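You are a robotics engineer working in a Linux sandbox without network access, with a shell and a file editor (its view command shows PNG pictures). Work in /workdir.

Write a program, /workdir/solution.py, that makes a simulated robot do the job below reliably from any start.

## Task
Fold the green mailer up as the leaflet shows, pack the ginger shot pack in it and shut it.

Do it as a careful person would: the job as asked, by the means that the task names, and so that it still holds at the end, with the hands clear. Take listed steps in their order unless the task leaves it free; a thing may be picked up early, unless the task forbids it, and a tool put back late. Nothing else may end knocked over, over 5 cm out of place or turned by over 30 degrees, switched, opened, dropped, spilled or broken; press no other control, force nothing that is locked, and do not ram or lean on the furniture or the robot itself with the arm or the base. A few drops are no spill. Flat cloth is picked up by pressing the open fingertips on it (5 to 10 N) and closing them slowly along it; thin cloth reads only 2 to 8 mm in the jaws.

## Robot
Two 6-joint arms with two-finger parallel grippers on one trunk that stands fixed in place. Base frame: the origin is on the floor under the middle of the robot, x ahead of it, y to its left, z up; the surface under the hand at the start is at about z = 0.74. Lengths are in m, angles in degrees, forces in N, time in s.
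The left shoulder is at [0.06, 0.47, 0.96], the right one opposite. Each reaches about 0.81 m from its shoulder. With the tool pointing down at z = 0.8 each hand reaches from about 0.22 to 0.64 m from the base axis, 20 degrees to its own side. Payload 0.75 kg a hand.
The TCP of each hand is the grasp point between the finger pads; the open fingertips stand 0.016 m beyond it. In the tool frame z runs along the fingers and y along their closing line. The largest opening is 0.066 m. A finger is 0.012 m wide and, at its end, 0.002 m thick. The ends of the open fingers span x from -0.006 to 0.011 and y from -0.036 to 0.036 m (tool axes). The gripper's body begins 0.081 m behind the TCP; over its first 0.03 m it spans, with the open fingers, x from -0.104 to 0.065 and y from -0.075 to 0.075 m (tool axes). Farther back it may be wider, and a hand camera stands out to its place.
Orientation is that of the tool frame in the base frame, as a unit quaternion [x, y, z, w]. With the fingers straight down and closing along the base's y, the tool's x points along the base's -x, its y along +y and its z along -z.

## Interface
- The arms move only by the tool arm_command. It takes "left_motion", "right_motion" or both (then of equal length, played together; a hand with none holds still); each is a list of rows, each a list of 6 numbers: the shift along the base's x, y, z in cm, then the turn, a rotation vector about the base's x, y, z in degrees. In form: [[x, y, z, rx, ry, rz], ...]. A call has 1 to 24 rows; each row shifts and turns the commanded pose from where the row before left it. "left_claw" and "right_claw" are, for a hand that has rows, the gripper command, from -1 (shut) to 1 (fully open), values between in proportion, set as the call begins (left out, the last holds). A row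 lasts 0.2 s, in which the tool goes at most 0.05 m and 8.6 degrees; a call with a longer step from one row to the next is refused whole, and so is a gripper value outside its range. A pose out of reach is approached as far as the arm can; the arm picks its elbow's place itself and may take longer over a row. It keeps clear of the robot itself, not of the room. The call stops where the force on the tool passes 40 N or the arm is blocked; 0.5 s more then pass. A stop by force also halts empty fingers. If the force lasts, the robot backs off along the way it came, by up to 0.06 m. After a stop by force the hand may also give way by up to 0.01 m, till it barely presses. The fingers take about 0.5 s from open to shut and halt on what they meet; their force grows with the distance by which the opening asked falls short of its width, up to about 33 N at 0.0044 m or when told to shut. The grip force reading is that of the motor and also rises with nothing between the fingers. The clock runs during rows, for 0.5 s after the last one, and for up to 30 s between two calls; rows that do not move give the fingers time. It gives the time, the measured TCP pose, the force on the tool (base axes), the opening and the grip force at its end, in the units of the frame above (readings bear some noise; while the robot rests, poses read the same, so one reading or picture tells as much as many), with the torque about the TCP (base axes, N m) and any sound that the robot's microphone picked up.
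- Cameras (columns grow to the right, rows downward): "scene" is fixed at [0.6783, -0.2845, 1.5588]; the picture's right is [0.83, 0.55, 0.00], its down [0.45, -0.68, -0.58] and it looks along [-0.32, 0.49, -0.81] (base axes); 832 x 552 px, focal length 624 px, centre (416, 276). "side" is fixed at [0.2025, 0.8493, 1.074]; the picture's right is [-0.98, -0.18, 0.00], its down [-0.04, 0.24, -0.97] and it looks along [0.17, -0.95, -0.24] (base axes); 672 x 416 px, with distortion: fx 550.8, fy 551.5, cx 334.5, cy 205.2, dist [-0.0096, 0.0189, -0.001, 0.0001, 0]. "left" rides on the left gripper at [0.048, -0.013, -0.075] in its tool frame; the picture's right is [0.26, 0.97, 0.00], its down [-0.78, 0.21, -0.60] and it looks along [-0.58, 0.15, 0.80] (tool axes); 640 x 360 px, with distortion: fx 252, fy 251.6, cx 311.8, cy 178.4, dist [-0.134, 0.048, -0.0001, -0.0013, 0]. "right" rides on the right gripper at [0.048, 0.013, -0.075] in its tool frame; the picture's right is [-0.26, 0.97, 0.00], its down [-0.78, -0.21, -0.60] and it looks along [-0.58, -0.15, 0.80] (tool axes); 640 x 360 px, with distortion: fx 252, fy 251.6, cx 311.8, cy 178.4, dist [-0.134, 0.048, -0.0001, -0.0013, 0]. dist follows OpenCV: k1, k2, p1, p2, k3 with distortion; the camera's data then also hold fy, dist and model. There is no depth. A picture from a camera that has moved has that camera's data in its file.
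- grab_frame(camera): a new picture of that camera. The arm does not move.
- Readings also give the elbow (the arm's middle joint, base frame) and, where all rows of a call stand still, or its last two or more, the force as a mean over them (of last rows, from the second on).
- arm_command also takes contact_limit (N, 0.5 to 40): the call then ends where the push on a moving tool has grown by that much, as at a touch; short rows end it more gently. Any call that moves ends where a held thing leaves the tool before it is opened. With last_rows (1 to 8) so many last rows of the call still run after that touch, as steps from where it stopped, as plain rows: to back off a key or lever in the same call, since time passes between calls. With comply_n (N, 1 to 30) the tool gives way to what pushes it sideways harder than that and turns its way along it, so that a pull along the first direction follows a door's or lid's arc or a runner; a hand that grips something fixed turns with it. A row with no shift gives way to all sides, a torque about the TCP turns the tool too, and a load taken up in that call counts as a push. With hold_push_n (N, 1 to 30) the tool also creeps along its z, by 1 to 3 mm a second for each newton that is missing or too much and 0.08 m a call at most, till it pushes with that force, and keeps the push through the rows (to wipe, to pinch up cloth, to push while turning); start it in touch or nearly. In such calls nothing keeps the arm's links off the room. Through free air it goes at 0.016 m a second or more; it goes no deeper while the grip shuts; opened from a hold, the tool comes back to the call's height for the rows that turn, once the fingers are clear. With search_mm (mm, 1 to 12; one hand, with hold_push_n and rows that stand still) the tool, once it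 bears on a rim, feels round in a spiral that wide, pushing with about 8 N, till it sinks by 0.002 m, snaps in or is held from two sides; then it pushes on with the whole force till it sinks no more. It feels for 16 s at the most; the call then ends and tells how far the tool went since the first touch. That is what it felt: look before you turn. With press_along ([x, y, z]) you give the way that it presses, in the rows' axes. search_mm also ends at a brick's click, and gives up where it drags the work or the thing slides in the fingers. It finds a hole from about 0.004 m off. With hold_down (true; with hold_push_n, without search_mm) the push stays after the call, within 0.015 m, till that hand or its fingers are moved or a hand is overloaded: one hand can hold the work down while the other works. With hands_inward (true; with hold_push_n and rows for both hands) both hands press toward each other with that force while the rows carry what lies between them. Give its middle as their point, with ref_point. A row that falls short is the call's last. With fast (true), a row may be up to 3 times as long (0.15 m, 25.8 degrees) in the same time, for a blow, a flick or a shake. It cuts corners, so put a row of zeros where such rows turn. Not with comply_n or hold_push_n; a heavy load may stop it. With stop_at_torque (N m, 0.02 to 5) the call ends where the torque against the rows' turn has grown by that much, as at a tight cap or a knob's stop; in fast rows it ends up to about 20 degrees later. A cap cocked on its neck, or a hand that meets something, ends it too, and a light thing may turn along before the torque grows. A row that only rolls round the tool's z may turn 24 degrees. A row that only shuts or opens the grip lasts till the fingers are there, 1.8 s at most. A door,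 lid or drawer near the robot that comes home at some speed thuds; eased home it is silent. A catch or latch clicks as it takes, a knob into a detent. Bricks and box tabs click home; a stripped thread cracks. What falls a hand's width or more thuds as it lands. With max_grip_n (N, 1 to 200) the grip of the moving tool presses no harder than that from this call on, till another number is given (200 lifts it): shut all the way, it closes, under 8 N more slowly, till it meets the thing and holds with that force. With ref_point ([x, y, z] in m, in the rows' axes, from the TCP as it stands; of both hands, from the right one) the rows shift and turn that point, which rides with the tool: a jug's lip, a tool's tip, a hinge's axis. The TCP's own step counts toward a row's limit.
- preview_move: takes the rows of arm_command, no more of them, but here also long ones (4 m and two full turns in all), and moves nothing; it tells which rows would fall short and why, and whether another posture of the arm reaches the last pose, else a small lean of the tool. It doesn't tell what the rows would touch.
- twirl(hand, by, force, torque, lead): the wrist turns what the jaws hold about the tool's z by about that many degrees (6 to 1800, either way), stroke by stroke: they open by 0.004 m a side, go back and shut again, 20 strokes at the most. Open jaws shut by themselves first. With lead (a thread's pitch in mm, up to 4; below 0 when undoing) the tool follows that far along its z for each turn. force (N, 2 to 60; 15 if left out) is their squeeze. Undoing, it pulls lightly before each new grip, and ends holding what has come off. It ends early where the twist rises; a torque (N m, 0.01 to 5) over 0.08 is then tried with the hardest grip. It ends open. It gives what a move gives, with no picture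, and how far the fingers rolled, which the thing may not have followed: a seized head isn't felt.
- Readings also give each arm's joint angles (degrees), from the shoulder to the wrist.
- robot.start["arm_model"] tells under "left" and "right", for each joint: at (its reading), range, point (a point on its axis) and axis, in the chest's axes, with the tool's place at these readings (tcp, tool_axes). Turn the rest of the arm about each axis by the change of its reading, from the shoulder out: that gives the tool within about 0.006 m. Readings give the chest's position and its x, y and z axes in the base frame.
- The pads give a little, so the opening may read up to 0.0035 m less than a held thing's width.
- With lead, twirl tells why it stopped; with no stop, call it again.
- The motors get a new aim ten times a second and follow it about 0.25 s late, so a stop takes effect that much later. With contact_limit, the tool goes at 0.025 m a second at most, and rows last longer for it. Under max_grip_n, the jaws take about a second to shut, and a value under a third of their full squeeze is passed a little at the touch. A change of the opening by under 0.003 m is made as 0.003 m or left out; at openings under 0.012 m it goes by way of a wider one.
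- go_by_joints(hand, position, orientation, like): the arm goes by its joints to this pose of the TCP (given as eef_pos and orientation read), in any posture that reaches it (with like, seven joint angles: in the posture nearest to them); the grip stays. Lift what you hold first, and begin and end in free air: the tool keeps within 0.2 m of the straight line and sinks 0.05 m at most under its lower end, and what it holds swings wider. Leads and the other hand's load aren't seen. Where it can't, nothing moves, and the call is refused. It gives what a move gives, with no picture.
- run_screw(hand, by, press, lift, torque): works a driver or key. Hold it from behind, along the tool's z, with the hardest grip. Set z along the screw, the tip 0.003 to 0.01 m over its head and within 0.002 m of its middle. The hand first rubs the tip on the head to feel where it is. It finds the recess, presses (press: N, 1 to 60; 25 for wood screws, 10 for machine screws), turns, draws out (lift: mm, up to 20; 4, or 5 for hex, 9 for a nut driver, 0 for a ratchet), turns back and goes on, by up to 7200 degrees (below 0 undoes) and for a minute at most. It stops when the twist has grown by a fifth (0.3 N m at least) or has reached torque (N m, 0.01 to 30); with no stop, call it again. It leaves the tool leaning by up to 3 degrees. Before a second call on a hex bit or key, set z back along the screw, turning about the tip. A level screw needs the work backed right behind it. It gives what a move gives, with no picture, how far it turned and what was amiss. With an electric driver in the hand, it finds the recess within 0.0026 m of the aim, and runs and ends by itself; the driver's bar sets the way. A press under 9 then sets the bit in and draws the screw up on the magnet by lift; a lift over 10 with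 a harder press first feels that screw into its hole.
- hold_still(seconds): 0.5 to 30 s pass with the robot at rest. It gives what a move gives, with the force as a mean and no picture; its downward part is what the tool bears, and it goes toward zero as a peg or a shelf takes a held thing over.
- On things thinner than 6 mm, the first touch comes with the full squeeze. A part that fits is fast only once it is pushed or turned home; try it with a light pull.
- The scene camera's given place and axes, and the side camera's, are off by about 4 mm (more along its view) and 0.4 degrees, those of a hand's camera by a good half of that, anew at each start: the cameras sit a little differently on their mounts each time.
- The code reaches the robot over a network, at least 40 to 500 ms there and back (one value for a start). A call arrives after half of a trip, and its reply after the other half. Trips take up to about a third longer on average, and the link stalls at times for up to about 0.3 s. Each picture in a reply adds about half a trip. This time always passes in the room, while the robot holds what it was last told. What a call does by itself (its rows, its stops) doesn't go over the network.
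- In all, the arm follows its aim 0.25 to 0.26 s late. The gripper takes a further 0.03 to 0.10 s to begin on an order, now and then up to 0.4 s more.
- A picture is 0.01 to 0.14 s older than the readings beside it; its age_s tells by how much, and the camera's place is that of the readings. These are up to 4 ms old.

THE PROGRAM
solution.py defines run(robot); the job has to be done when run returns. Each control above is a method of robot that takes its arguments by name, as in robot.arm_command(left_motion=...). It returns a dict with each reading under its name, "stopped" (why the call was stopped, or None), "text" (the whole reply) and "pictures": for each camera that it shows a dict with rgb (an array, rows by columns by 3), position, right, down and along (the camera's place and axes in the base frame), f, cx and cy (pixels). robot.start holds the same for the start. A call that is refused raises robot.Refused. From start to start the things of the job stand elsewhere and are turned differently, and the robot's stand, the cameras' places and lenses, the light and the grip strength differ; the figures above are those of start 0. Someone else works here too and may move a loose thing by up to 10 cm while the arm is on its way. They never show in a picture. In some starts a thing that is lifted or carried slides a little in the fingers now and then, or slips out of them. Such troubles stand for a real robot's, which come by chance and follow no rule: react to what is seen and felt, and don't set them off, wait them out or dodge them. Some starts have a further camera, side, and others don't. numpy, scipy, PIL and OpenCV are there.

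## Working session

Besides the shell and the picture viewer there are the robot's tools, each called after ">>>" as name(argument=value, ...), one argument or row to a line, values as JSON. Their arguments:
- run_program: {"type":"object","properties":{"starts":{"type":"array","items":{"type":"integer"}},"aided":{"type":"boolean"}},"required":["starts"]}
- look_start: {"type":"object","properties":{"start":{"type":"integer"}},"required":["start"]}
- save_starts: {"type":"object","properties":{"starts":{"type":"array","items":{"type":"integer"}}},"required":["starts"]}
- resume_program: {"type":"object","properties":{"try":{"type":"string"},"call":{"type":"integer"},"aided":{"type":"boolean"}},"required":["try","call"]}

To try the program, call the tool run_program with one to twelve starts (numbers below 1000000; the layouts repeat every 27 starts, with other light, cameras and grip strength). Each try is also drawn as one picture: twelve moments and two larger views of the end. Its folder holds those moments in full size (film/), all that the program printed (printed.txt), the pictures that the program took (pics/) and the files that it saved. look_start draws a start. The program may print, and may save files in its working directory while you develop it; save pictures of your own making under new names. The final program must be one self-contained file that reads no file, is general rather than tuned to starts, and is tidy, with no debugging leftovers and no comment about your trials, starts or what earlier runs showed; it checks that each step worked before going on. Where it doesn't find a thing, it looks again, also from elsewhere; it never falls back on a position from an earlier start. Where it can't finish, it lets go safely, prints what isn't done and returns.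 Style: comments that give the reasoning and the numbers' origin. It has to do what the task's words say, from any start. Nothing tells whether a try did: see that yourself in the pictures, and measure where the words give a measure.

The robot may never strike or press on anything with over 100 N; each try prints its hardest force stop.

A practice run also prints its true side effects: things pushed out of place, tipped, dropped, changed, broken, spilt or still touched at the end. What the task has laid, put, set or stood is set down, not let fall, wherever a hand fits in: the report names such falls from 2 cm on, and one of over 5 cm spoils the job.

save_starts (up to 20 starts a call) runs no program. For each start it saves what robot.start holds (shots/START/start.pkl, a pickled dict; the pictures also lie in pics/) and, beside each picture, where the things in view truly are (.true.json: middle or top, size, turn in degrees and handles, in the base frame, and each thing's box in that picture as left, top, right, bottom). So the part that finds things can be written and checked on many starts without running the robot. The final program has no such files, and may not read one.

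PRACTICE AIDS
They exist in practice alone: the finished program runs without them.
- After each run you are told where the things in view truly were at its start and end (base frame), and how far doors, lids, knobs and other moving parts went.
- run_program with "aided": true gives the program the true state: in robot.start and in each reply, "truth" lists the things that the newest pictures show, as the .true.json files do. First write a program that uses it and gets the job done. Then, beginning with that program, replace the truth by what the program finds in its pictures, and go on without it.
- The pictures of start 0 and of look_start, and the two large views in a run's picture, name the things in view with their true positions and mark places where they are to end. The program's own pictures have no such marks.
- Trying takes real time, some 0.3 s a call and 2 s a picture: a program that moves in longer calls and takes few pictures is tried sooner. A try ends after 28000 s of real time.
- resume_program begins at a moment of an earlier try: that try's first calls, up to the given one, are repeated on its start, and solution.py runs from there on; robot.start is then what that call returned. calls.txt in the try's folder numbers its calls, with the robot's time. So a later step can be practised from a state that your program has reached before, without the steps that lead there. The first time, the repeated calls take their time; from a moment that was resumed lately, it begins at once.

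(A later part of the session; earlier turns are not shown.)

```bash
cd /workdir; ls; ls tools; wc -l tools/*.py; cat tools/lib.py
```

```text
calib.pkl
pics
runs
shots
solution.py
start0
tools
view
__pycache__
cal_an.py
cal_an2.py
chk.sh
common.py
crop.py
dev.py
drive.py
dry.py
flatfit.py
fr_an.py
j_an.py
k_an.py
kin.py
last.sh
layouts.py
lg.sh
lib.py
model.py
montage.py
prep.sh
search.py
seq.py
seq_v1.py
shape.py
sol.sh
   29 tools/cal_an.py
   28 tools/cal_an2.py
   26 tools/common.py
   18 tools/crop.py
   54 tools/dev.py
  125 tools/drive.py
    7 tools/dry.py
   47 tools/flatfit.py
   30 tools/fr_an.py
   25 tools/j_an.py
   14 tools/k_an.py
   29 tools/kin.py
   18 tools/layouts.py
  188 tools/lib.py
   41 tools/model.py
   16 tools/montage.py
   65 tools/search.py
  235 tools/seq.py
  235 tools/seq_v1.py
   29 tools/shape.py
 1259 total
import numpy as np, pickle, cv2
from model import true_angles, frames, polys, PANELS
from common import flat_pose
np.set_printoptions(precision=1,suppress=True,linewidth=200)
A=np.array;norm=np.linalg.norm;rad=np.radians;deg=np.degrees
L,R_='left','right';SIDE={L:1,R_:-1};OTHER={L:R_,R_:L};LET={L:'L',R_:'R'}
def expm(v): return cv2.Rodrigues(np.asarray(v,float))[0]
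def logm(R):
    v=A([R[2,1]-R[1,2],R[0,2]-R[2,0],R[1,0]-R[0,1]])/2;s=norm(v);c=(np.trace(R)-1)/2
    return v*np.arctan2(s,c)/max(s,1e-12) if c>-.99 else cv2.Rodrigues(R)[0][:,0]
def quat(q): q=A(q,float);return expm(q[:3]/max(norm(q[:3]),1e-12)*2*np.arctan2(norm(q[:3]),q[3]))
def yaw(d): return expm([0,0,rad(d)])
def unit(d): return A([np.cos(rad(d)),np.sin(rad(d)),0])
DOWN=np.diag([-1.,1,-1]);PIV=A([350,0,800.]);J=[0,1,3,4,5,6];UP=A([0,0,1.]);MIR=np.diag([1.,-1,1])
def ori(tx,ty,xaz=180): return expm(rad([-ty,tx,0]))@yaw(xaz-180)@DOWN
def ori2(az,lean,xaz=None): return ori(*(unit(az)[:2]*lean),az if xaz is None else xaz)
CAL={26:{'left':([-0.94,0.12,-0.39,4.33,-1.57,-1.13],[-0.47,-2.43,-0.99],[-0.24,0.19,0.01],[-4.65,4.71,2.39],[-0.52,-0.32,0.32]),
'right':([0.72,0.03,-0.38,-2.08,0.13,-1.09],[0.36,0.12,0.29],[-0.28,-0.04,-0.01],[-1.79,-0.46,-2.],[-0.42,-0.23,-0.05])}}
STIFF=A([160,290,290,90,140,40.])*1000;GEAR=A([.2,.65,.25,.2,.2,.2])
class Far(Exception): pass
class Arm:
    def __init__(s,start,h,cal):
        m=start['arm_model'][h];c=A(start['chest position']);X=A(start['chest axes']).T;s.h=h
        s.q0=rad(A(m['at'])[J]);s.pt=(A(m['point'])[J]@X.T+c)*1000;s.ax=A(m['axis'])[J]@X.T;s.ax/=norm(s.ax,axis=1)[:,None]
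        s.p0=(X@m['tcp']+c)*1000;u,_,v=np.linalg.svd(X@A(m['tool_axes']).T);s.R0=u@v;s.lim=rad(A(m['range'])[J])
        s.dq=rad(cal[0]);s.bt=A(cal[3],float);s.B=expm(rad(cal[4]));s.read(start)
        s.x=np.r_[np.zeros(6),rad([0,.2,.1,.9,.6,.6]),rad([.12,.27,.2,.12,.2,.2]),np.zeros(6)]
        s.P=np.diag(np.r_[np.zeros(6),rad([.001,.05,.15,.5,.5,.5]),rad([.03,.15,.1,.05,.08,.08]),rad([.05]*6)]**2)
        s.side=np.zeros(6);s.rebase()
    def fk(s,q,full=False):
        R=np.eye(3);t=np.zeros(3);P=[];X=[]
        for i in range(6):
            if full: P.append(R@s.pt[i]+t);X.append(R@s.ax[i])
            Ri=expm(s.ax[i]*(q[i]-s.q0[i]));t=R@(s.pt[i]-Ri@s.pt[i])+t;R=R@Ri
        p=R@s.p0+t;R=R@s.R0
        if not full: return p,R
        P=A(P);X=A(X);return p,R,np.vstack([np.cross(X,p-P).T,X.T]),P
    def ik(s,p,R,q):
        w=A([1,1,1,300,300,300.])
        for _ in range(30):
            a,B,Jm,_=s.fk(q,True);e=np.r_[p-a,logm(R@B.T)]*w
            if np.abs(e).max()<.01: break
            M=Jm*w[:,None];d=np.linalg.solve(M.T@M+10*np.eye(6),M.T@e);q=q+d*min(1,.4/np.abs(d).max())
        return q
    def rebase(s):
        s.cmd=s.fk(s.q);s.goal=s.q.copy();s.side[:]=0;s.force=np.zeros(3)
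        p,R,T,_=s.fk(s.q,True);T[3:]=R.T@T[3:]
        s.x[:6]=-T@(s.x[6:12]*s.grav(s.q)+s.x[18:])
        s.P[:6]=0;s.P[:,:6]=0;s.P[:6,:6]=T@np.diag(s.band(s.q)**2)@T.T+np.diag([3**2]*3+[.01**2]*3)
    def read(s,r):
        q=rad(A(r[s.h+'_joint angles'])[J]);a,B,Jm,_=s.fk(q,True);w=A([10]*3+[1e3]*3)
        e=np.r_[A(r[s.h+'_eef_pos'])*1000-a,logm(quat(r[s.h+'_orientation'])@B.T)]*w;M=Jm*w[:,None]
        s.q=q+np.linalg.solve(M.T@M+np.eye(6)*1500**2,M.T@e)
        s.F=A(r.get(s.h+'_mean force',r[s.h+'_contact_force']));s.width=r[s.h+'_width']*1000
    def grav(s,q):
        p,R,Jm,P=s.fk(q,True);ax=Jm[3:].T
        m=A([0,.8,.35,.4,.15,.65]);X=A([P[0],*(P[1:5]+P[2:])/2,p+R@[-10,0,-110]])
        M=np.cumsum((m[:,None]*X)[::-1],0)[::-1]-np.cumsum(m[::-1])[::-1,None]*P
        return -.0098*(M[:,1]*ax[:,0]-M[:,0]*ax[:,1])
    def true(s,q=None):
        p,R=s.fk((s.q if q is None else q)+s.dq);return s.B@(p-PIV)+PIV+s.bt,s.B@R
    def solve(s,p,R,q): return s.ik(s.B.T@(p-s.bt-PIV)+PIV,s.B.T@R,q+s.dq)-s.dq
    def band(s,q,push=0): return s.x[12:18]+GEAR*np.abs(s.grav(q)*1000/STIFF-push)
    def aim(s,q,side):
        push=s.fk(q,True)[2][:3].T@s.force/STIFF
        p,R=s.fk(q-s.x[6:12]*s.grav(q)-s.x[18:]+side*s.band(q,push)+push)
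        return p-s.x[:3],R@expm(-s.x[3:6])
    def learn(s,moved):
        p,R,Jm,_=s.fk(s.goal,True);T=np.eye(6);T[3:,3:]=R
        H=np.hstack([np.linalg.solve(Jm,T),np.diag(s.grav(s.goal)),-np.diag(s.side),np.eye(6)])
        s.P[18:,18:]+=np.eye(6)*(rad(.03)**2+min(moved,.6)*rad(.25)**2)
        N=np.diag((rad(.05)+s.band(s.goal)*(.06+(1-np.abs(s.side))*2))**2)
        K=s.P@H.T@np.linalg.inv(H@s.P@H.T+N);s.x=s.x+K@(s.q-s.goal);s.P=s.P-K@H@s.P
def boxpts(lo,hi,n=12):
    g=np.meshgrid(*[np.linspace(a,b,max(2,int((b-a)/n)+1)) for a,b in zip(lo,hi)]);return np.stack(g,-1).reshape(-1,3)
BODY=np.vstack([boxpts([-40,-77,-100],[30,77,-68]),boxpts([30,-25,-92],[63,25,-72]),boxpts([-115,-25,-140],[-40,25,-95]),boxpts([-35,-35,-230],[35,35,-100],20),boxpts([-31,-30,-68],[31,30,-50])])
def fingers(w): return A([[x,sg*(w/2+y),16-d] for d in(35,45,55,65) for sg in(1,-1) for x in np.linspace(-1.5-.44*d,7.5+.34*d,5) for y in(0,min(2.5+.44*d,24)/2,min(2.5+.44*d,24))])
TIP=A([3,0,16.])
def corners(w=0,which=0):
    ys={0:(-w/2-2.5,w/2+2.5),1:(w/2,w/2+2.5),-1:(-w/2-2.5,-w/2)}[which];return A([[x,y,16] for x in(-1.5,7.5) for y in ys])
class Bot:
    def __init__(s,robot,st,state=None,dry=False):
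        s.r=robot;s.last=robot.start;s.log=open('log.txt','w');s.rec=[];s.n=0;s.dry=dry;s.ang={}
        if state: s.n,s.arm,s.c,s.th,s.ang=state
        else:
            s.arm={h:Arm(robot.start,h,CAL[st][h]) for h in(L,R_)};s.relocate()
    def p(s,*a): print(*a,file=s.log,flush=True)
    def mark(s,name):
        pickle.dump((s.n,s.arm,s.c,s.th,s.ang),open(f'state_{name}.pkl','wb'));s.p('MARK',name,'call',s.n)
    def relocate(s):
        if s.dry and hasattr(s,"c"): return
        T={t['name']:t for t in s.last['truth']};m=T['green mailer'];s.c=A([*m['centre'][:2],.74])*1000
        a=[];b=[];F=frames({**s.ang,**true_angles(s.last['truth'])})
        s.th=m['yaw']+90
    def W(s,p,R): B=yaw(s.th);return s.c+B@p,B@R
    def Bx(s,p,R): B=yaw(s.th);return B.T@(p-s.c),B.T@R
    def wp(s,h,tip,R,off=TIP,F=(0,0,0),mirror=True):
        """waypoint: the tool's point off at tip; written for the left hand"""
        tip=A(tip,float);off=A(off,float);F=A(F,float)
        if h==R_ and mirror: tip,R,off,F=MIR@tip,MIR@R@MIR,MIR@off,MIR@F
        return (*s.W(tip-R@off,R),yaw(s.th)@F)
    def where(s,h,off=TIP,goal=False):
        p,R=s.Bx(*s.arm[h].true(s.arm[h].goal if goal else None))
        if h==R_: p,R=MIR@p,MIR@R@MIR
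        return p+R@off
    def go(s,tg,step=15,astep=5,**k):
        tg={h:(v if isinstance(v,list) else [v]) for h,v in tg.items()}
        cur={h:(*s.arm[h].true(s.arm[h].goal),s.arm[h].force) for h in tg};Q={h:[] for h in tg}
        for i in range(len(next(iter(tg.values())))):
            d={h:(tg[h][i][0]-cur[h][0],logm(tg[h][i][1]@cur[h][1].T),tg[h][i][2]-cur[h][2]) for h in tg}
            n=max(1,*[int(np.ceil(max(norm(a)/step,deg(norm(b))/astep,norm(f)/4))) for a,b,f in d.values()])
            for h in tg:
                a=s.arm[h]
                for t in np.arange(1,n+1)/n:
                    p=cur[h][0]+d[h][0]*t;q=a.solve(p,expm(d[h][1]*t)@cur[h][1],Q[h][-1][0] if Q[h] else a.goal)
                    if (q<a.lim[:,0]+.04).any() or (q>a.lim[:,1]-.04).any() or norm(a.true(q)[0]-p)>1: raise Far(f'{h} {i} {deg(q)} {p}')
                    Q[h].append((q,cur[h][2]+d[h][2]*t))
                cur[h]=tg[h][i]
        return s.play(Q,**k)
    def goq(s,tg,**k):
        q1={h:s.arm[h].solve(*tg[h][:2],s.arm[h].solve(tg[h][0],DOWN,s.arm[h].q0)) for h in tg}
        n=int(max(deg(np.abs(q1[h]-s.arm[h].goal))@[1,1.5,1,.7,.7,.7] for h in tg)/7)+1
        return s.play({h:[(q,np.zeros(3)) for q in np.linspace(s.arm[h].goal,q1[h],n+1)[1:]] for h in tg},**k)
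    def clearance(s,Q):
        from scipy.spatial import cKDTree
        N=len(next(iter(Q.values())));out=dict(table=999,hands=999,reach=0,wrist=999);card={L:(999,''),R_:(999,'')};a0=getattr(s,'ang0',s.ang);s.ang0=dict(s.ang)
        for i in [*range(0,N,2),N-1]:
            pts=[];nm=[];t=(i+1)/N
            for k,P in polys({k:v*t+a0.get(k,0)*(1-t) for k,v in s.ang.items()}).items():
                e=np.vstack([np.linspace(a,b,int(norm(a-b)/6)+2) for a,b in zip(P,np.roll(P,-1,0))]);pts+=[P.mean(0)+(e-P.mean(0))*t for t in(1,.8,.6,.4,.2)];nm+=[k]*5*len(e)
            tree=cKDTree(np.vstack(pts)@yaw(s.th).T+s.c);P={}
            for h,a in s.arm.items():
                q=Q[h][i][0] if h in Q else a.goal;p,R=a.true(q);P[h]=np.vstack([BODY,fingers(a.width)])@R.T+p
                d,j=tree.query(P[h]);m=d.argmin();card[h]=min(card[h],(d[m],nm[j[m]]+('*' if m>=len(BODY) else '')))
                if h in Q:
                    X=a.fk(q,True)[3];out['reach']=max(out['reach'],norm(X[4]-X[1]));out['table']=min(out['table'],P[h][:len(BODY),2].min()-740);out['wrist']=min(out['wrist'],abs(deg(q[4])))
                    low=P[h][P[h][:,2]<840];out['minx']=min(out.get('minx',999),low[:,0].min() if len(low) else 999)
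            out['hands']=min(out['hands'],cKDTree(P[L]).query(P[R_])[0].min())
        return ' '.join(f'{k} {v:.0f}' for k,v in out.items())+' '+' '.join(f'{h[0]}:{v[1]} {v[0]:.0f}' for h,v in card.items())
    def play(s,Q,still=1,free=True,claw={},tag=None,**k):
        N=len(next(iter(Q.values())));q0={h:s.arm[h].goal for h in Q};size=int(np.ceil((N+still)/np.ceil((N+still)/24)))
        if s.dry:
            for h,v in claw.items(): s.arm[h].width=33*(v+1)
            s.p(tag,*[h[0] for h in Q],N,s.clearance(Q),*[' '.join(f'{v:.0f}' for v in deg(Q[h][-1][0])[3:]) for h in Q])
            for h in Q: a=s.arm[h];a.goal,a.force=Q[h][-1];a.q=a.goal
            return s.last
        Q={h:Q[h]+[Q[h][-1]]*still for h in Q};rows={h:[] for h in Q}
        for i in range(N+still):
            step={}
            for h in Q:
                a=s.arm[h];q,a.force=Q[h][i];a.side=np.clip(a.side+(q-a.goal)/rad(.12),-1,1);a.goal=q
                p,R=a.aim(q,a.side);step[h]=A([*((p-a.cmd[0])/10),*deg(logm(R@a.cmd[1].T))]);a.cmd=(p,R)
            n=int(max(max(norm(v[:3])/4.9,norm(v[3:])/8.5) for v in step.values()))+1
            for h in Q: rows[h]+=[step[h]/n]*n
        M=len(rows[h]);size=int(np.ceil(M/np.ceil(M/24)))
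        for i in range(0,M,size):
            args={h+'_motion':A(rows[h][i:i+size]).round(5).tolist() for h in Q};args.update({h+'_claw':v for h,v in claw.items()})
            s.last=r=s.r.arm_command(**args,**k);s.n+=1
            for a in s.arm.values(): a.read(r)
            s.rec.append(dict(kind='move',n=s.n,args=args,goal={h:a.goal for h,a in s.arm.items()},read={a:b for a,b in r.items() if a!='pictures'}))
            for key,v in r.items():
                if any(w in key for w in('sound','reach','heard','clear','held','micro')): s.p('  NOTE',s.n,key,v)
            if r['stopped']:
                s.p('STOP',s.n,r['stopped'])
                for h in Q: s.arm[h].rebase()
                return r
        for h in Q:
            if still and (free is True or free==h) and not s.arm[h].force.any(): s.arm[h].learn(np.abs(s.arm[h].goal-q0[h]).max())
        if tag is not None and not getattr(s,'quiet',0): s.show(list(Q),tag)
        pickle.dump((s.n,s.arm,s.c,s.th,s.ang),open(f'state_{s.n}.pkl','wb')) if tag is not None else 0
        return r
    def shot(s,*cams):
        for cam in cams:
            if s.dry: return
            r=s.r.grab_frame(camera=cam);s.n+=1;p=r['pictures'][cam];s.last['truth']=r.get('truth')
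            s.rec.append(dict(kind='pic',n=s.n,cam=cam,pic=p,truth=r.get('truth'),read={a:b for a,b in s.last.items() if a not in('pictures','truth')}))
        return p
    def wait(s,t):
        if not s.dry: s.last=s.r.hold_still(seconds=t);s.n+=1
    def show(s,hs,tag=''):
        T={t['name']:t for t in s.last['truth']};m=T.get('green mailer');f=lambda v:','.join(f'{x:.1f}' for x in v);g=lambda v:','.join(f'{x:.0f}' for x in v)
        an=true_angles(s.last['truth']);s.seen=getattr(s,'seen',{});ch={k:v for k,v in an.items() if abs(v-s.seen.get(k,0))>1.5};s.seen.update(ch)
        s.p(s.n,tag,*[f'{h[0]}({g(s.where(h))}) e({f(s.where(h)-s.where(h,goal=True))}) F({g(s.arm[h].F)}) w{s.arm[h].width:.0f}/{s.last[h+"_grasp_force"]:.0f}' for h in hs],'|',m and f"{g(yaw(s.th).T@(A(m['centre'])*1000-s.c))} {m['yaw']+90-s.th:.0f} {m['tilt']}",' '.join(f'{k}={v:.0f}' for k,v in ch.items()))
    def save(s): pickle.dump(s.rec,open('rec.pkl','wb'))
class Fake:
    def __init__(s,st):
        import common
        s.start=common.start(st);s.start['truth']=list(common.truth(st).values())
```

```bash
cd /workdir; cat tools/seq.py
```

```text
from lib import *
def support(R,d,C):
    """the tip's corner that leads in the direction d"""
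    v=C@R.T@d;return C[v>v.max()-.3].mean(0)
def hold(b,h,X,Y,R=None,force=12):
    R=ori2(125,32) if R is None else R;low=support(R,-UP,corners())
    b.go({h:b.wp(h,[X,Y,70],R,low)},step=30,claw={h:-1},tag='over')
    b.go({h:b.wp(h,[X,Y,20],R,low)});b.go({h:b.wp(h,[X,Y,7],R,low)},step=6)
    b.go({h:b.wp(h,[X,Y,3],R,low,F=(0,0,-force))},step=3,tag='hold')
def unhold(b,h,back=(0,0,70),R2=None):
    p,R=b.arm[h].true(b.arm[h].goal);v=yaw(b.th)@(A(back)*[1,SIDE[h],1])
    R2=R if R2 is None else b.wp(h,[0,0,0],R2)[1]
    b.go({h:[(p+[0,0,10],R,np.zeros(3)),(p+v,R2,np.zeros(3))]},tag='unhold')
def swing(pivot,out,a,flat):
    """where a point of a flat panel goes as it turns up by a about the hinge through pivot; out points from the hinge to the panel"""
    M=expm(np.cross(out,UP)*rad(a));return pivot+M@(A(flat,float)-pivot),M

def truth(b,k,guess):
    if b.dry: b.ang[k]=guess
    else: b.ang.update(true_angles(b.last['truth']))
    return b.ang.get(k,guess)
def shift(b,h,v,tag=None,**k):
    p,R=b.arm[h].true(b.arm[h].goal);b.go({h:(p+yaw(b.th)@(A(v)*[1,SIDE[h],1]),R,np.zeros(3))},tag=tag,**k)
def give(b,h,F):
    """how far the free tip would move under the push F"""
    a=b.arm[h];Jm=a.fk(a.goal,True)[2][:3];M=yaw(b.th)@np.diag([1,SIDE[h],1]);return M.T@Jm@(Jm.T@M@F/STIFF)
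def catch(b,h,e,d,R,N):
    """set the pad of the open finger against the edge point e, down on the table"""
    C=corners(66,1 if R[:,1]@d<0 else -1);lead=support(R,d,C);lift=(R@lead)[2]-(C@R.T)[:,2].min();e=A(e,float)+UP*lift
    b.go({h:b.wp(h,e-d*22+UP*45,R,lead)},step=30,claw={h:1})
    b.go({h:b.wp(h,e-d*20+UP*15,R,lead)})
    b.go({h:b.wp(h,e-d*14+UP*5,R,lead)},step=5)
    b.go({h:b.wp(h,e-d*9,R,lead,F=-UP*6)},step=4,tag='near')
    b.go({h:[b.wp(h,e,R,lead,F=d*3-UP*6),b.wp(h,e,R,lead,F=d*max(N,10)-UP*5)]},step=3,tag='edge')
    b.p(f'  stall {(b.where(h,lead)-e)@d:.1f} z {(b.where(h,lead)-e)[2]:.1f} free {give(b,h,d*N)@d:.1f}')
    if not b.dry: e=e+d*np.clip((b.where(h,lead)-e)@d,-3,1)
    return e,lead
def tool(az,lean,xaz): return ori2(az,lean,xaz)
def lerp(a,table):
    T=A(table,float);return [np.interp(a,T[:,0],c) for c in T.T[1:]]
def lean_on(b,h,F):
    p,R=b.arm[h].true(b.arm[h].goal);b.go({h:(p,R,yaw(b.th)@(A(F,float)*[1,SIDE[h],1]))},free=False)
class Fold:
    """a panel's edge point e that turns about the hinge through piv; T: the force that bends it there"""
    def __init__(s,b,h,name,piv,out,e,d,T): s.b,s.h,s.name,s.piv,s.out,s.e,s.d,s.T=b,h,name,A([*piv,1.4]),unit(out),A([*e,0.]),unit(d),T
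    def lift(s,R,top,N,turn=.55):
        b,h=s.b,s.h;e,lead=catch(b,h,s.e,s.d,R,N);ax=np.cross(s.out,UP)
        def at(a,k=1,gap=0):
            p,M=swing(s.piv,s.out,a,e+s.out*gap);return b.wp(h,p,expm(ax*rad(a*turn))@R,lead,F=M@(s.d*N+UP*s.T*min(1,a/15))*k)
        b.ang[s.name]=top;b.go({h:[at(a) for a in np.linspace(0,top,9)[1:]]},step=8,tag='lifted')
        b.ang[s.name]=top/3;b.go({h:[at(top*t,0,k) for t,k in((.9,2),(.6,6),(.3,10))]},tag='down')
    def at(s,a,R,w,k=0,gap=0,depth=15,side=0):
        hor=-s.out*np.sin(rad(max(a,60)))-UP*np.cos(rad(max(a,60)))*-1*(a>90)
        lead=support(R,hor,corners(w,(1 if R[:,1]@s.d<0 else -1) if w else 0));p,M=swing(s.piv,s.out,a,s.e+s.out*gap+np.cross(UP,s.out)*side)
        face=deg(np.arccos(-R[:,2]@s.out))+(0 if w else 21);psi=rad(max(a,face));p=p-depth*(s.out*np.cos(psi)+UP*np.sin(psi))
        p[2]=max(p[2],1+(R@lead)[2]-(corners(w)@R.T)[:,2].min())
        return s.b.wp(s.h,p,R,lead,F=M@(UP+s.d*np.tan(rad(np.clip(face-a,0,50))))*s.T*k)
    def push(s,table,w,stops):
        """table: angle, lean x, lean y, xaz, depth, side"""
        b,h=s.b,s.h;a0=stops[0]
        def at(a,k=0,gap=0): tx,ty,xaz,depth,side=lerp(a,table);return s.at(a,ori(tx,ty,xaz),w,k,gap,depth,side)
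        p,R,_=at(a0,gap=12);s.last=at
        b.go({h:(p+UP*30,R,_)},step=30,claw={h:w/33-1});b.go({h:at(a0,gap=12)},step=8,tag='low');b.go({h:[at(a0),at(a0,.6)]},step=4,tag='edge',free=False)
        s.run(stops,1)
    def run(s,stops,k=0,gap=0,step=10):
        b,h=s.b,s.h
        for a0,a1 in zip(stops,stops[1:]):
            b.ang[s.name]=a1;b.go({h:[s.last(a,k,gap) for a in np.linspace(a0,a1,int(abs(a1-a0)/8)+2)[1:]]},step=step,tag=a1,free=False)
def drag(b,c,th,X=0,Y=120,force=13,R=ori2(115,18,115)):
    b.relocate();low=support(R,-UP,corners());both=lambda z,F=0:{h:b.wp(h,[X,Y,z],R,low,F=(0,0,-F)) for h in SIDE}
    b.go(both(70),step=30,claw={L:-1,R_:-1},tag='over');b.go(both(20));b.go(both(7),step=6);b.go(both(3,force),step=3,tag='press')
    c0,t0=b.c.copy(),b.th;c=A([*c,740.]);n=int(max(norm(c-c0)/10,abs(th-t0)/3))+1;P={h:[] for h in SIDE}
    for t in np.arange(1,n+1)/n:
        b.c,b.th=c0+(c-c0)*t,t0+(th-t0)*t
        for h,(p,Rw,F) in both(3,force).items():
            v=p-(P[h][-1][0] if P[h] else b.arm[h].true(b.arm[h].goal)[0]);P[h].append((p,Rw,F+v/max(norm(v),2)*force*.35))
    b.go(P,tag='dragged');b.go({h:[both(13)[h],both(70)[h]] for h in SIDE},tag='up')
    if not b.dry: b.relocate()
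def front_wall(b):
    h=R_;o=L;b.go({h:b.wp(h,[-90,60,80],ori(-8,12,270))},step=30,claw={h:1})
    hold(b,o,27,-8,ori(27,24,225),force=22);b.relocate();lean_on(b,o,(-6,0,-22))
    f=Fold(b,h,'front',(-52.5,0),180,(-100.3,30),0,4)
    f.lift(ori(-8,12,270),38,N=13,turn=0);lean_on(b,o,(-3,0,-20))
    f.push([(20,-20,14,270,7,0),(45,-20,14,270,8,0),(80,-18,16,270,12,0),(110,-18,18,270,10,0),(150,-18,20,270,9,0)],26,[truth(b,'front',10),45,100,143])
    b.wait(8);f.run([143,100],step=15);f.run([100,80],gap=4);b.ang['front']=85;shift(b,h,(-5,20,45),'off');unhold(b,o,(100,120,70));b.mark('a')
def straddle(b,h,X,Y,R,force=15):
    low=support(R,-UP,corners(66))
    b.go({h:b.wp(h,[X,Y,80],R,low)},step=30,claw={h:1},tag='over')
    b.go({h:b.wp(h,[X,Y,20],R,low)});b.go({h:b.wp(h,[X,Y,7],R,low)},step=6)
    b.go({h:b.wp(h,[X,Y,3],R,low,F=(0,0,-force))},step=3,tag='hold')
def back_wall(b):
    h=L;o=R_;b.go({h:b.wp(h,[150,170,150],ori(0,10,110))},step=30,claw={h:1})
    straddle(b,o,-22,15,ori(4,16,270));b.relocate()
    f=Fold(b,h,'back',(52.5,0),0,(189,93),195,1.8)
    f.lift(ori(0,18,118),30,N=5)
    f.push([(45,0,18,118,17,0),(90,5,18,92,17,0)],66,[truth(b,'back',5),30,60,88])
    f.run([88,60],gap=2);f.run([60,40],gap=12);b.ang['back']=37;shift(b,h,(0,60,10),'off')
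    unhold(b,o,(0,10,80));b.mark('b')
def back_wall2(b):
    h=L;o=R_;b.go({o:b.wp(o,[-30,165,90],ori(0,15,200))},step=25)
    hold(b,o,-10,165,ori2(90,25,110),force=18);b.relocate();f=Fold(b,h,'back',(52.5,0),0,(244,40),180,1.2)
    f.push([(40,12,18,150,17,0),(70,24,14,170,17,0),(95,28,12,180,20,-25),(126,16,12,180,25,-35),(131,16,12,180,95,-35),(136,16,12,180,152,-30),(170,8,12,180,152,-30)],0,[truth(b,'back',37),70,95,126,131,136,152])
    b.wait(8)
    f.run([152,136],step=15)
    b.ang['back']=84;b.go({h:[b.wp(h,[50,15,40],ori(28,10,180)),b.wp(h,[75,25,50],ori(32,10,180)),b.wp(h,[115,60,70],ori(28,15,180)),b.wp(h,[90,190,110],ori(10,15,180))]},tag='away')
    unhold(b,o,(0,0,60));b.mark('c')
def carry(b,h,c,th,Y=25,R=ori(0,12,270)):
    b.relocate();at=lambda z,X=-53.5:b.wp(h,[X,Y,z],R)
    b.go({h:at(80,-58)},step=30,claw={h:.2},tag='over');b.go({h:at(16,-56)},tag='low');b.go({h:at(16)},claw={h:-1},tag='pinch',free=False)
    c0,t0=b.c.copy(),b.th;c=A([*c,740.]);n=int(max(norm(c-c0)/12,abs(th-t0)/4))+1;P=[]
    for t in np.arange(1,n+1)/n: b.c,b.th=c0+(c-c0)*t,t0+(th-t0)*t;P.append(at(16))
    b.go({h:P},tag='carried');b.go({h:at(16,-55)},claw={h:.2},still=3);b.go({h:at(80,-58)},tag='up');b.relocate()
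def ear(b,h,fb,table,stops,wait=5):
    """fb: -1 the front ear, 1 the back ear; table: angle, lean x, lean y, xaz, r, z"""
    name=('fear' if fb<0 else 'bear')+LET[h];wall=truth(b,'front' if fb<0 else 'back',83)
    def at(g,gap=0,F=0):
        *o,r,z=lerp(g,table);R=ori(*o);u=unit(90+fb*g);n=unit(90+fb*(g+90));piv=A([(52.5+z/np.tan(rad(wall)))*fb,85,0])
        C=np.vstack([corners(),[[x,y,16-d] for d in range(2,44,2) for x in(-1.5-.44*d,7.5+.34*d) for y in(-2.5-.44*d,2.5+.44*d)]]);V=(C-TIP)@R.T
        V=V[(V[:,2]+z<np.interp(V@u+r,[24,47.6],[45,29]))&(V@u+r<50)];return b.wp(h,piv+u*r-n*(1.5+(V@n).max()+gap)+UP*z,R,F=n*F)
    g0=min(truth(b,name,stops[0]),stops[0]);p,Rw,F=at(g0,9);b.go({h:(p+UP*45+yaw(b.th)@[0,20*SIDE[h],0],Rw,F)},step=30,claw={h:-1},tag='over');b.go({h:at(g0,9)},tag='low')
    for g1 in stops[1:]:
        b.ang[name]=g1;b.go({h:[at(g,F=1.5) for g in np.linspace(g0,g1,6)[1:]]},step=8,tag=g1,free=False);g0=g1
    if wait: b.wait(wait)
    rest=g1*.55;b.ang[name]=rest
    b.go({h:[at(g,k) for g,k in zip(np.linspace(g1,rest,5)[1:],(0,0,0,4))]},tag='back');shift(b,h,(-10 if wait else 0,20,45),'off')
def ears(b,h):
    o=OTHER[h];b.go({h:b.wp(h,[-10,175,80],ori(0,15,90)),o:b.wp(o,[-10,160,80],ori(-5,20,165))},step=25)
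    hold(b,o,-12,120,ori(-8,26,170),force=20);b.relocate()
    b.go({h:b.wp(h,[60,175,70],ori(0,35,90))},step=25)
    ear(b,h,1,[(0,0,35,90,41,13),(50,0,35,90,41,18)],[0,50],wait=0);b.go({h:[b.wp(h,[0,180,80],ori(0,5,60)),b.wp(h,[0,160,80],ori(-22,3,10))]},step=25)
    ear(b,h,1,[(25,-29,12,0,40,15),(80,-22,4,0,37,20),(150,-22,4,0,37,20)],[22,60,110,148])
    ear(b,h,-1,[(0,-20,4,20,40,10),(50,-16,14,20,42,11),(70,-10,20,20,42,12),(98,-10,20,20,31,14),(150,-12,12,15,35,17)],[0,50,70,85,100,148]);b.go({h:b.wp(h,[-20,170,80],ori(0,10,120))},step=25);unhold(b,o,(0,20,70));b.mark('d'+LET[h])

def side_curl(b,h,N=6):
    R=ori(0,10,180);d=unit(270);e,lead=catch(b,h,(-6,187.7,0),d,R,N);n=LET[h]
    def at(a,N,T=1.5,gap=0):
        p,M=swing(A([0,138,1.4]),-d,a,e-d*gap);return b.wp(h,p,R,lead,F=M@(d*N+UP*T))
    b.go({h:[at(0,N+2,-2),at(8,N+1,1)]+[at(a,N) for a in(20,32,44)]+[at(56,4),at(68,2)]},step=8,tag='curled');b.wait(2)
    b.go({h:[at(50,0,0,2),at(25,0,0,12)]},tag='back');b.ang.update({'top'+n:15,'inner'+n:15})
def jaw(b,h,w,y,z,tx,ty,F=(0,0),xaz=180):
    """the outer finger's pad at y, z"""
    return b.wp(h,[0,y,z],ori(tx,ty,xaz),[3,w/2 if xaz else -w/2,16],F=(0,*F))
def side_up(b,h):
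    n=LET[h];at=lambda *a,**k:jaw(b,h,66,*a,**k)
    b.go({h:at(205,25,0,46)},step=20,claw={h:1});b.go({h:at(198,9,0,46)},step=8);b.go({h:at(192,3,0,46)},step=4,tag='low')
    b.go({h:at(150,3,0,46,(-1,0))},step=8,tag='wedge');b.ang['outer'+n]=10
    b.go({h:at(128,5,0,46,(-3,2))},step=8,tag='wedge')
    arc=lambda a,r=37:(88.2+r*np.cos(rad(a))+1.5*np.sin(rad(a)),1.4+r*np.sin(rad(a))-1.5*np.cos(rad(a)))
    on=lambda a,T=3:at(*arc(a),*lerp(a,[(0,0,46),(40,0,44),(70,-6,34),(100,-10,26)]),(-T*np.sin(rad(a)),T*np.cos(rad(a))))
    for a0,a1 in((8,40),(40,70),(70,90)):
        b.ang['outer'+n]=a1;b.go({h:[on(a) for a in np.linspace(a0,a1,5)[1:]]},step=8,tag=a1)
    b.wait(6);b.ang['outer'+n]=52
    b.go({h:[on(a,0) for a in(75,60,45)]},tag='back');b.go({h:[at(137,35,0,44),at(158,62,0,44),at(215,75,0,40)]},tag='off')
def heard(b): return '' if b.dry else str(b.last.get('heard',''))
def side_roll(b,h):
    n=LET[h];w=50;at=lambda w,y,z,ty,F=(0,0):jaw(b,h,w,y,z,-9,ty,F,0)
    def inner(y,z,F=(0,0),xaz=0,lean=27): return b.wp(h,[0,y,z],ori(-9,lean,xaz),[3,w/2+1,16],F=(0,*F))
    b.go({h:[inner(215,95,xaz=90,lean=18),inner(190,60,xaz=10,lean=18)]},step=30,astep=8,claw={h:w/33-1});b.go({h:[inner(165,50,xaz=8,lean=20),inner(128,68,xaz=4,lean=25)]},tag='low')
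    b.ang.update({'outer'+n:88,'top'+n:20,'inner'+n:20})
    b.go({h:[inner(100,79,(-1,0)),inner(79,78,(-2,0))]},step=8,tag='B')
    b.ang.update({'top'+n:40,'inner'+n:40})
    b.go({h:[inner(68,71,(-2,-1)),inner(59,57,(-1,-2))]},step=6,tag='C')
    for w,y,ty,z,g in((44,94,25,28,100),(44,92,12,21,120),(36,92,5,14,140),(27,92,2,11,155)):
        b.ang.update({'top'+n:g/2,'inner'+n:g/2});b.go({h:at(w,y,z,ty,(-1,-2*(g<150)))},astep=6,claw={h:w/33-1},tag=w,still=2)
    b.ang.update({'top'+n:85,'inner'+n:95})
def latch(b,h,z=7):
    at=lambda w,y,z,ty=0,F=(0,0):jaw(b,h,w,y,z,-9,ty,F,0)
    b.go({h:at(27,91,z,-1)},tag='lower',step=3,free=False)
    for N in(14,200,200):
        b.go({h:at(21,90,z,-1)},claw={h:-1},tag=f'N{N}',still=5,free=False,max_grip_n=N)
        b.go({h:at(15,90,z+3,5,(5,4))},claw={h:-1},tag='roll',still=3,free=False,max_grip_n=N,astep=2)
        if b.arm[h].width<12: break
    b.go({h:at(9,89.5,z+5,0)},tag='mid',still=2,free=False)
    b.go({h:at(9,89.5,z+5,0)},claw={h:10/33-1},tag='ease',still=3,free=False,max_grip_n=200)
    b.go({h:at(9,90.5,z-1,0,(1,-3))},tag='stroke',still=3,free=False,step=2)
    b.go({h:at(30,100,12)},claw={h:30/33-1},tag='open',still=3,step=30,max_grip_n=200);b.go({h:at(30,100,75,5)},tag='up')
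def pinch_front(b,h,Y=44,R=ori(0,20,270),force=15):
    at=lambda z,X=-52.5,F=0:b.wp(h,[X,Y,z],R,F=(0,0,-F))
    b.go({h:at(80,-58)},step=30,claw={h:.2},tag='over');b.go({h:at(16,-56)},tag='low');b.go({h:at(16)},claw={h:-1},tag='pinch',free=False,still=3);b.go({h:at(16,F=force)},tag='down');b.relocate();b.ang['front']=90
def unpinch(b,h,back=(-15,30,75)):
    lean_on(b,h,(0,0,0));p,R=b.arm[h].true(b.arm[h].goal);b.go({h:(p,R,np.zeros(3))},claw={h:.2},still=3);unhold(b,h,back)
def square_back(b,h):
    R=ori(8,35,180);at=lambda X,z=105:b.wp(h,[X,100,z],R)
    b.go({h:[b.wp(h,[20,190,110],R),b.wp(h,[95,150,110],R),at(95)]},step=25,claw={h:-1},tag='behind');b.go({h:at(52)},step=8,tag='pushed');b.go({h:[at(85),b.wp(h,[85,170,105],R)]},tag='off');b.ang['back']=85
def side(b,h): side_curl(b,h);side_up(b,h);side_roll(b,h);latch(b,h)
def pack(b,N=10):
    h=R_;Z=np.zeros(3);c,yw=A([537,-212,740.]),97
    if not b.dry: t={t['name']:t for t in b.last['truth']}['ginger shot pack'];c,yw=A([*t['centre'][:2],.74])*1000,t['yaw']
    flip=round((yw-(b.th-90))/180);xaz=yw-180*flip;R=ori(0,0,xaz);at=lambda z,F=0:(c+UP*z-R@TIP,R,-UP*F)
    b.go({L:b.wp(L,[-20,260,130],ori(0,10,130)),h:b.wp(h,[-20,170,110],ori(0,10,180))},step=30,astep=8)
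    b.go({h:at(80)},step=30,astep=8,claw={h:1},tag='over');b.go({h:at(45)},tag='near');b.go({h:at(23)},step=8,tag='down')
    b.go({h:at(23)},claw={h:-1},max_grip_n=N,still=8,tag='grip',free=False);b.go({h:at(45)},step=8,tag='lift')
    R=ori(-15,0,90);put=lambda X,z,Y=0,F=0:b.wp(h,[X,Y,z],R,F=(0,0,-F))
    b.go({h:[put(-10,95,185),put(-10,95)]},step=20,tag='above');b.go({h:[put(-9,52),put(-4,44)]},step=8,tag='in');b.go({h:put(0,31,F=3)},step=4,tag='set',free=False)
    b.go({h:put(0,31)},claw={h:61/33-1},still=3,max_grip_n=200,tag='open',free=False);b.go({h:[put(-6,48),put(-16,90),put(-16,100,150)]},tag='out');b.mark('g')
def side_tool(lean=65,tx=0,up=1): return expm(rad([0,0,tx]))@ori(0,lean,90 if up else 270)
def top_hold(b,h,Y=-8,force=15):
    R=ori(0,22,90);at=lambda z,F=0,dY=0:b.wp(h,[55,Y+dY,z],R,F=(0,0,-F))
    b.go({h:[b.wp(h,[55,170,170],ori(0,35,90)),at(175,0,110)]},step=25,astep=8,claw={h:0},tag='over');b.go({h:[at(172,0,40),at(142)]},tag='on')
    b.go({h:at(142)},claw={h:-1},still=3,tag='pinch',free=False);b.go({h:at(142,force)},tag='down');b.relocate()
def top_off(b,h):
    lean_on(b,h,(0,0,0));b.go({h:b.wp(h,[55,0,150],ori(0,22,90))},claw={h:0},still=2);b.go({h:[b.wp(h,[55,40,172],ori(0,22,90)),b.wp(h,[55,165,170],ori(0,35,90))]},step=25,tag='off')
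def wing(b,h,z=118):
    R=side_tool(85);sg=1 if R[0,1]<0 else -1;H=A([55.5,77.2,z]);n='wing'+LET[h];w=36
    at=lambda w,X,Y,F=(0,0):b.wp(h,H+[X,Y,0],R,[3,sg*w/2,16],F=(*F,0))
    b.go({h:at(w,18,65)},step=30,astep=8,claw={h:w/33-1},tag='beside');b.go({h:at(w,18,25)},tag='behind')
    for t,X,Y,F in((20,-10,27,(-2,0)),(45,-26,24,(-2,-1)),(65,-33,12,(-1,-2)),(90,-30,0,(0,-2)),(105,-28,-6,(0,-2))):
        b.ang[n]=t;b.go({h:at(w,X,Y,F)},step=6,tag=t,free=False)
    b.ang[n]=140;b.go({h:[at(27,-23,-10,(0,-2)),at(27,-22,-27,(0,-1))]},claw={h:27/33-1},step=6,tag='bite',free=False)
    b.ang[n]=172;b.go({h:at(0,-1.5,-27)},claw={h:-1},still=3,tag='shut',free=False)
def let_go(b,h,w=30,out=75):
    p,R=b.arm[h].true(b.arm[h].goal);b.go({h:(p,R,np.zeros(3))},claw={h:w/33-1},still=2);shift(b,h,(0,out,5),'out')
def lidM(a): return expm([0,-rad(a),0])
LH=A([52.5,0,49.5])
def tuck(b,h,Y=0,w=34):
    R=ori(0,22,90);sg=1 if R[0,1]<0 else -1;H=A([55.5,Y,151])
    at=lambda X,z,F=(0,0),tx=0:b.wp(h,H+[X,0,z],ori(tx,22,90),[3,sg*w/2,16],F=(F[0],0,F[1]))
    lean_on(b,h,(0,0,0));b.go({h:b.wp(h,[55,10,165],R)},claw={h:0},still=2);b.go({h:[b.wp(h,[55,60,175],R),b.wp(h,[55,115,180],R)]},step=20)
    p,Rw,F=at(22,27,tx=-12);b.go({h:[(p+[0,115*SIDE[h],5],Rw,F),(p,Rw,F)]},step=20,claw={h:w/33-1},tag='behind')
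    for t,X,z,F,tx in((20,-10,29,(-3,0),-12),(45,-28,26,(-4,-2),-12),(65,-35,14,(-2,-3),-8),(90,-31,0,(0,-5),-3),(110,-27,-9,(0,-5),0)):
        b.ang['tuck']=t;b.go({h:at(X,z,F,tx)},step=6,tag=t,free=False)
def stop(b,h,Y=0):
    R=ori(8,50,90);at=lambda X,Y,z,F=0:b.wp(h,[X,Y,z],R,F=(-F,0,0))
    b.go({h:[b.wp(h,[90,170,90],ori(0,65,90)),at(90,130,50)]},step=25,astep=8,claw={h:-1});b.go({h:[at(90,Y,20),at(68,Y,20)]},tag='stop')
def shut(b,h,Y=0,w=34):
    R0=ori(0,22,90);sg=1 if R0[0,1]<0 else -1
    def at(a,lean,F=5,s=92,n=26):
        M=lidM(a);return b.wp(h,LH+M@A([-n,Y,s]),expm([0,-rad(lean),0])@R0,[3,sg*w/2,16],F=M@A([-.5,0,-F]))
    for a,lean in((10,3),(25,8),(40,13),(55,20),(62,25),(68,30),(74,35)):
        b.ang['lid']=a;b.go({h:at(a,lean)},step=6,tag=a,free=False)
    def on(a,w,lean,s=72,F=(0,0),lift=0):
        M=lidM(a);return b.wp(h,LH+M@A([1.5+lift,Y,s]),expm([0,-rad(lean),0])@R0,[3,-sg*w/2,16],F=M@A([-F[0],0,-F[1]]))
    b.go({h:on(76,w,12,76,(2,0))},tag='wide',free=False)
    for a,F in((82,3),(88,5),(91,12)): b.ang['lid']=a;b.go({h:on(a,45,5,85,(F,0))},step=4,tag=a,free=False,still=3,claw={h:45/33-1})
    b.wait(5);b.go({h:on(88,45,5,85,lift=10)},tag='ease');b.go({h:on(88,45,5,85,lift=70)},tag='off')
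```

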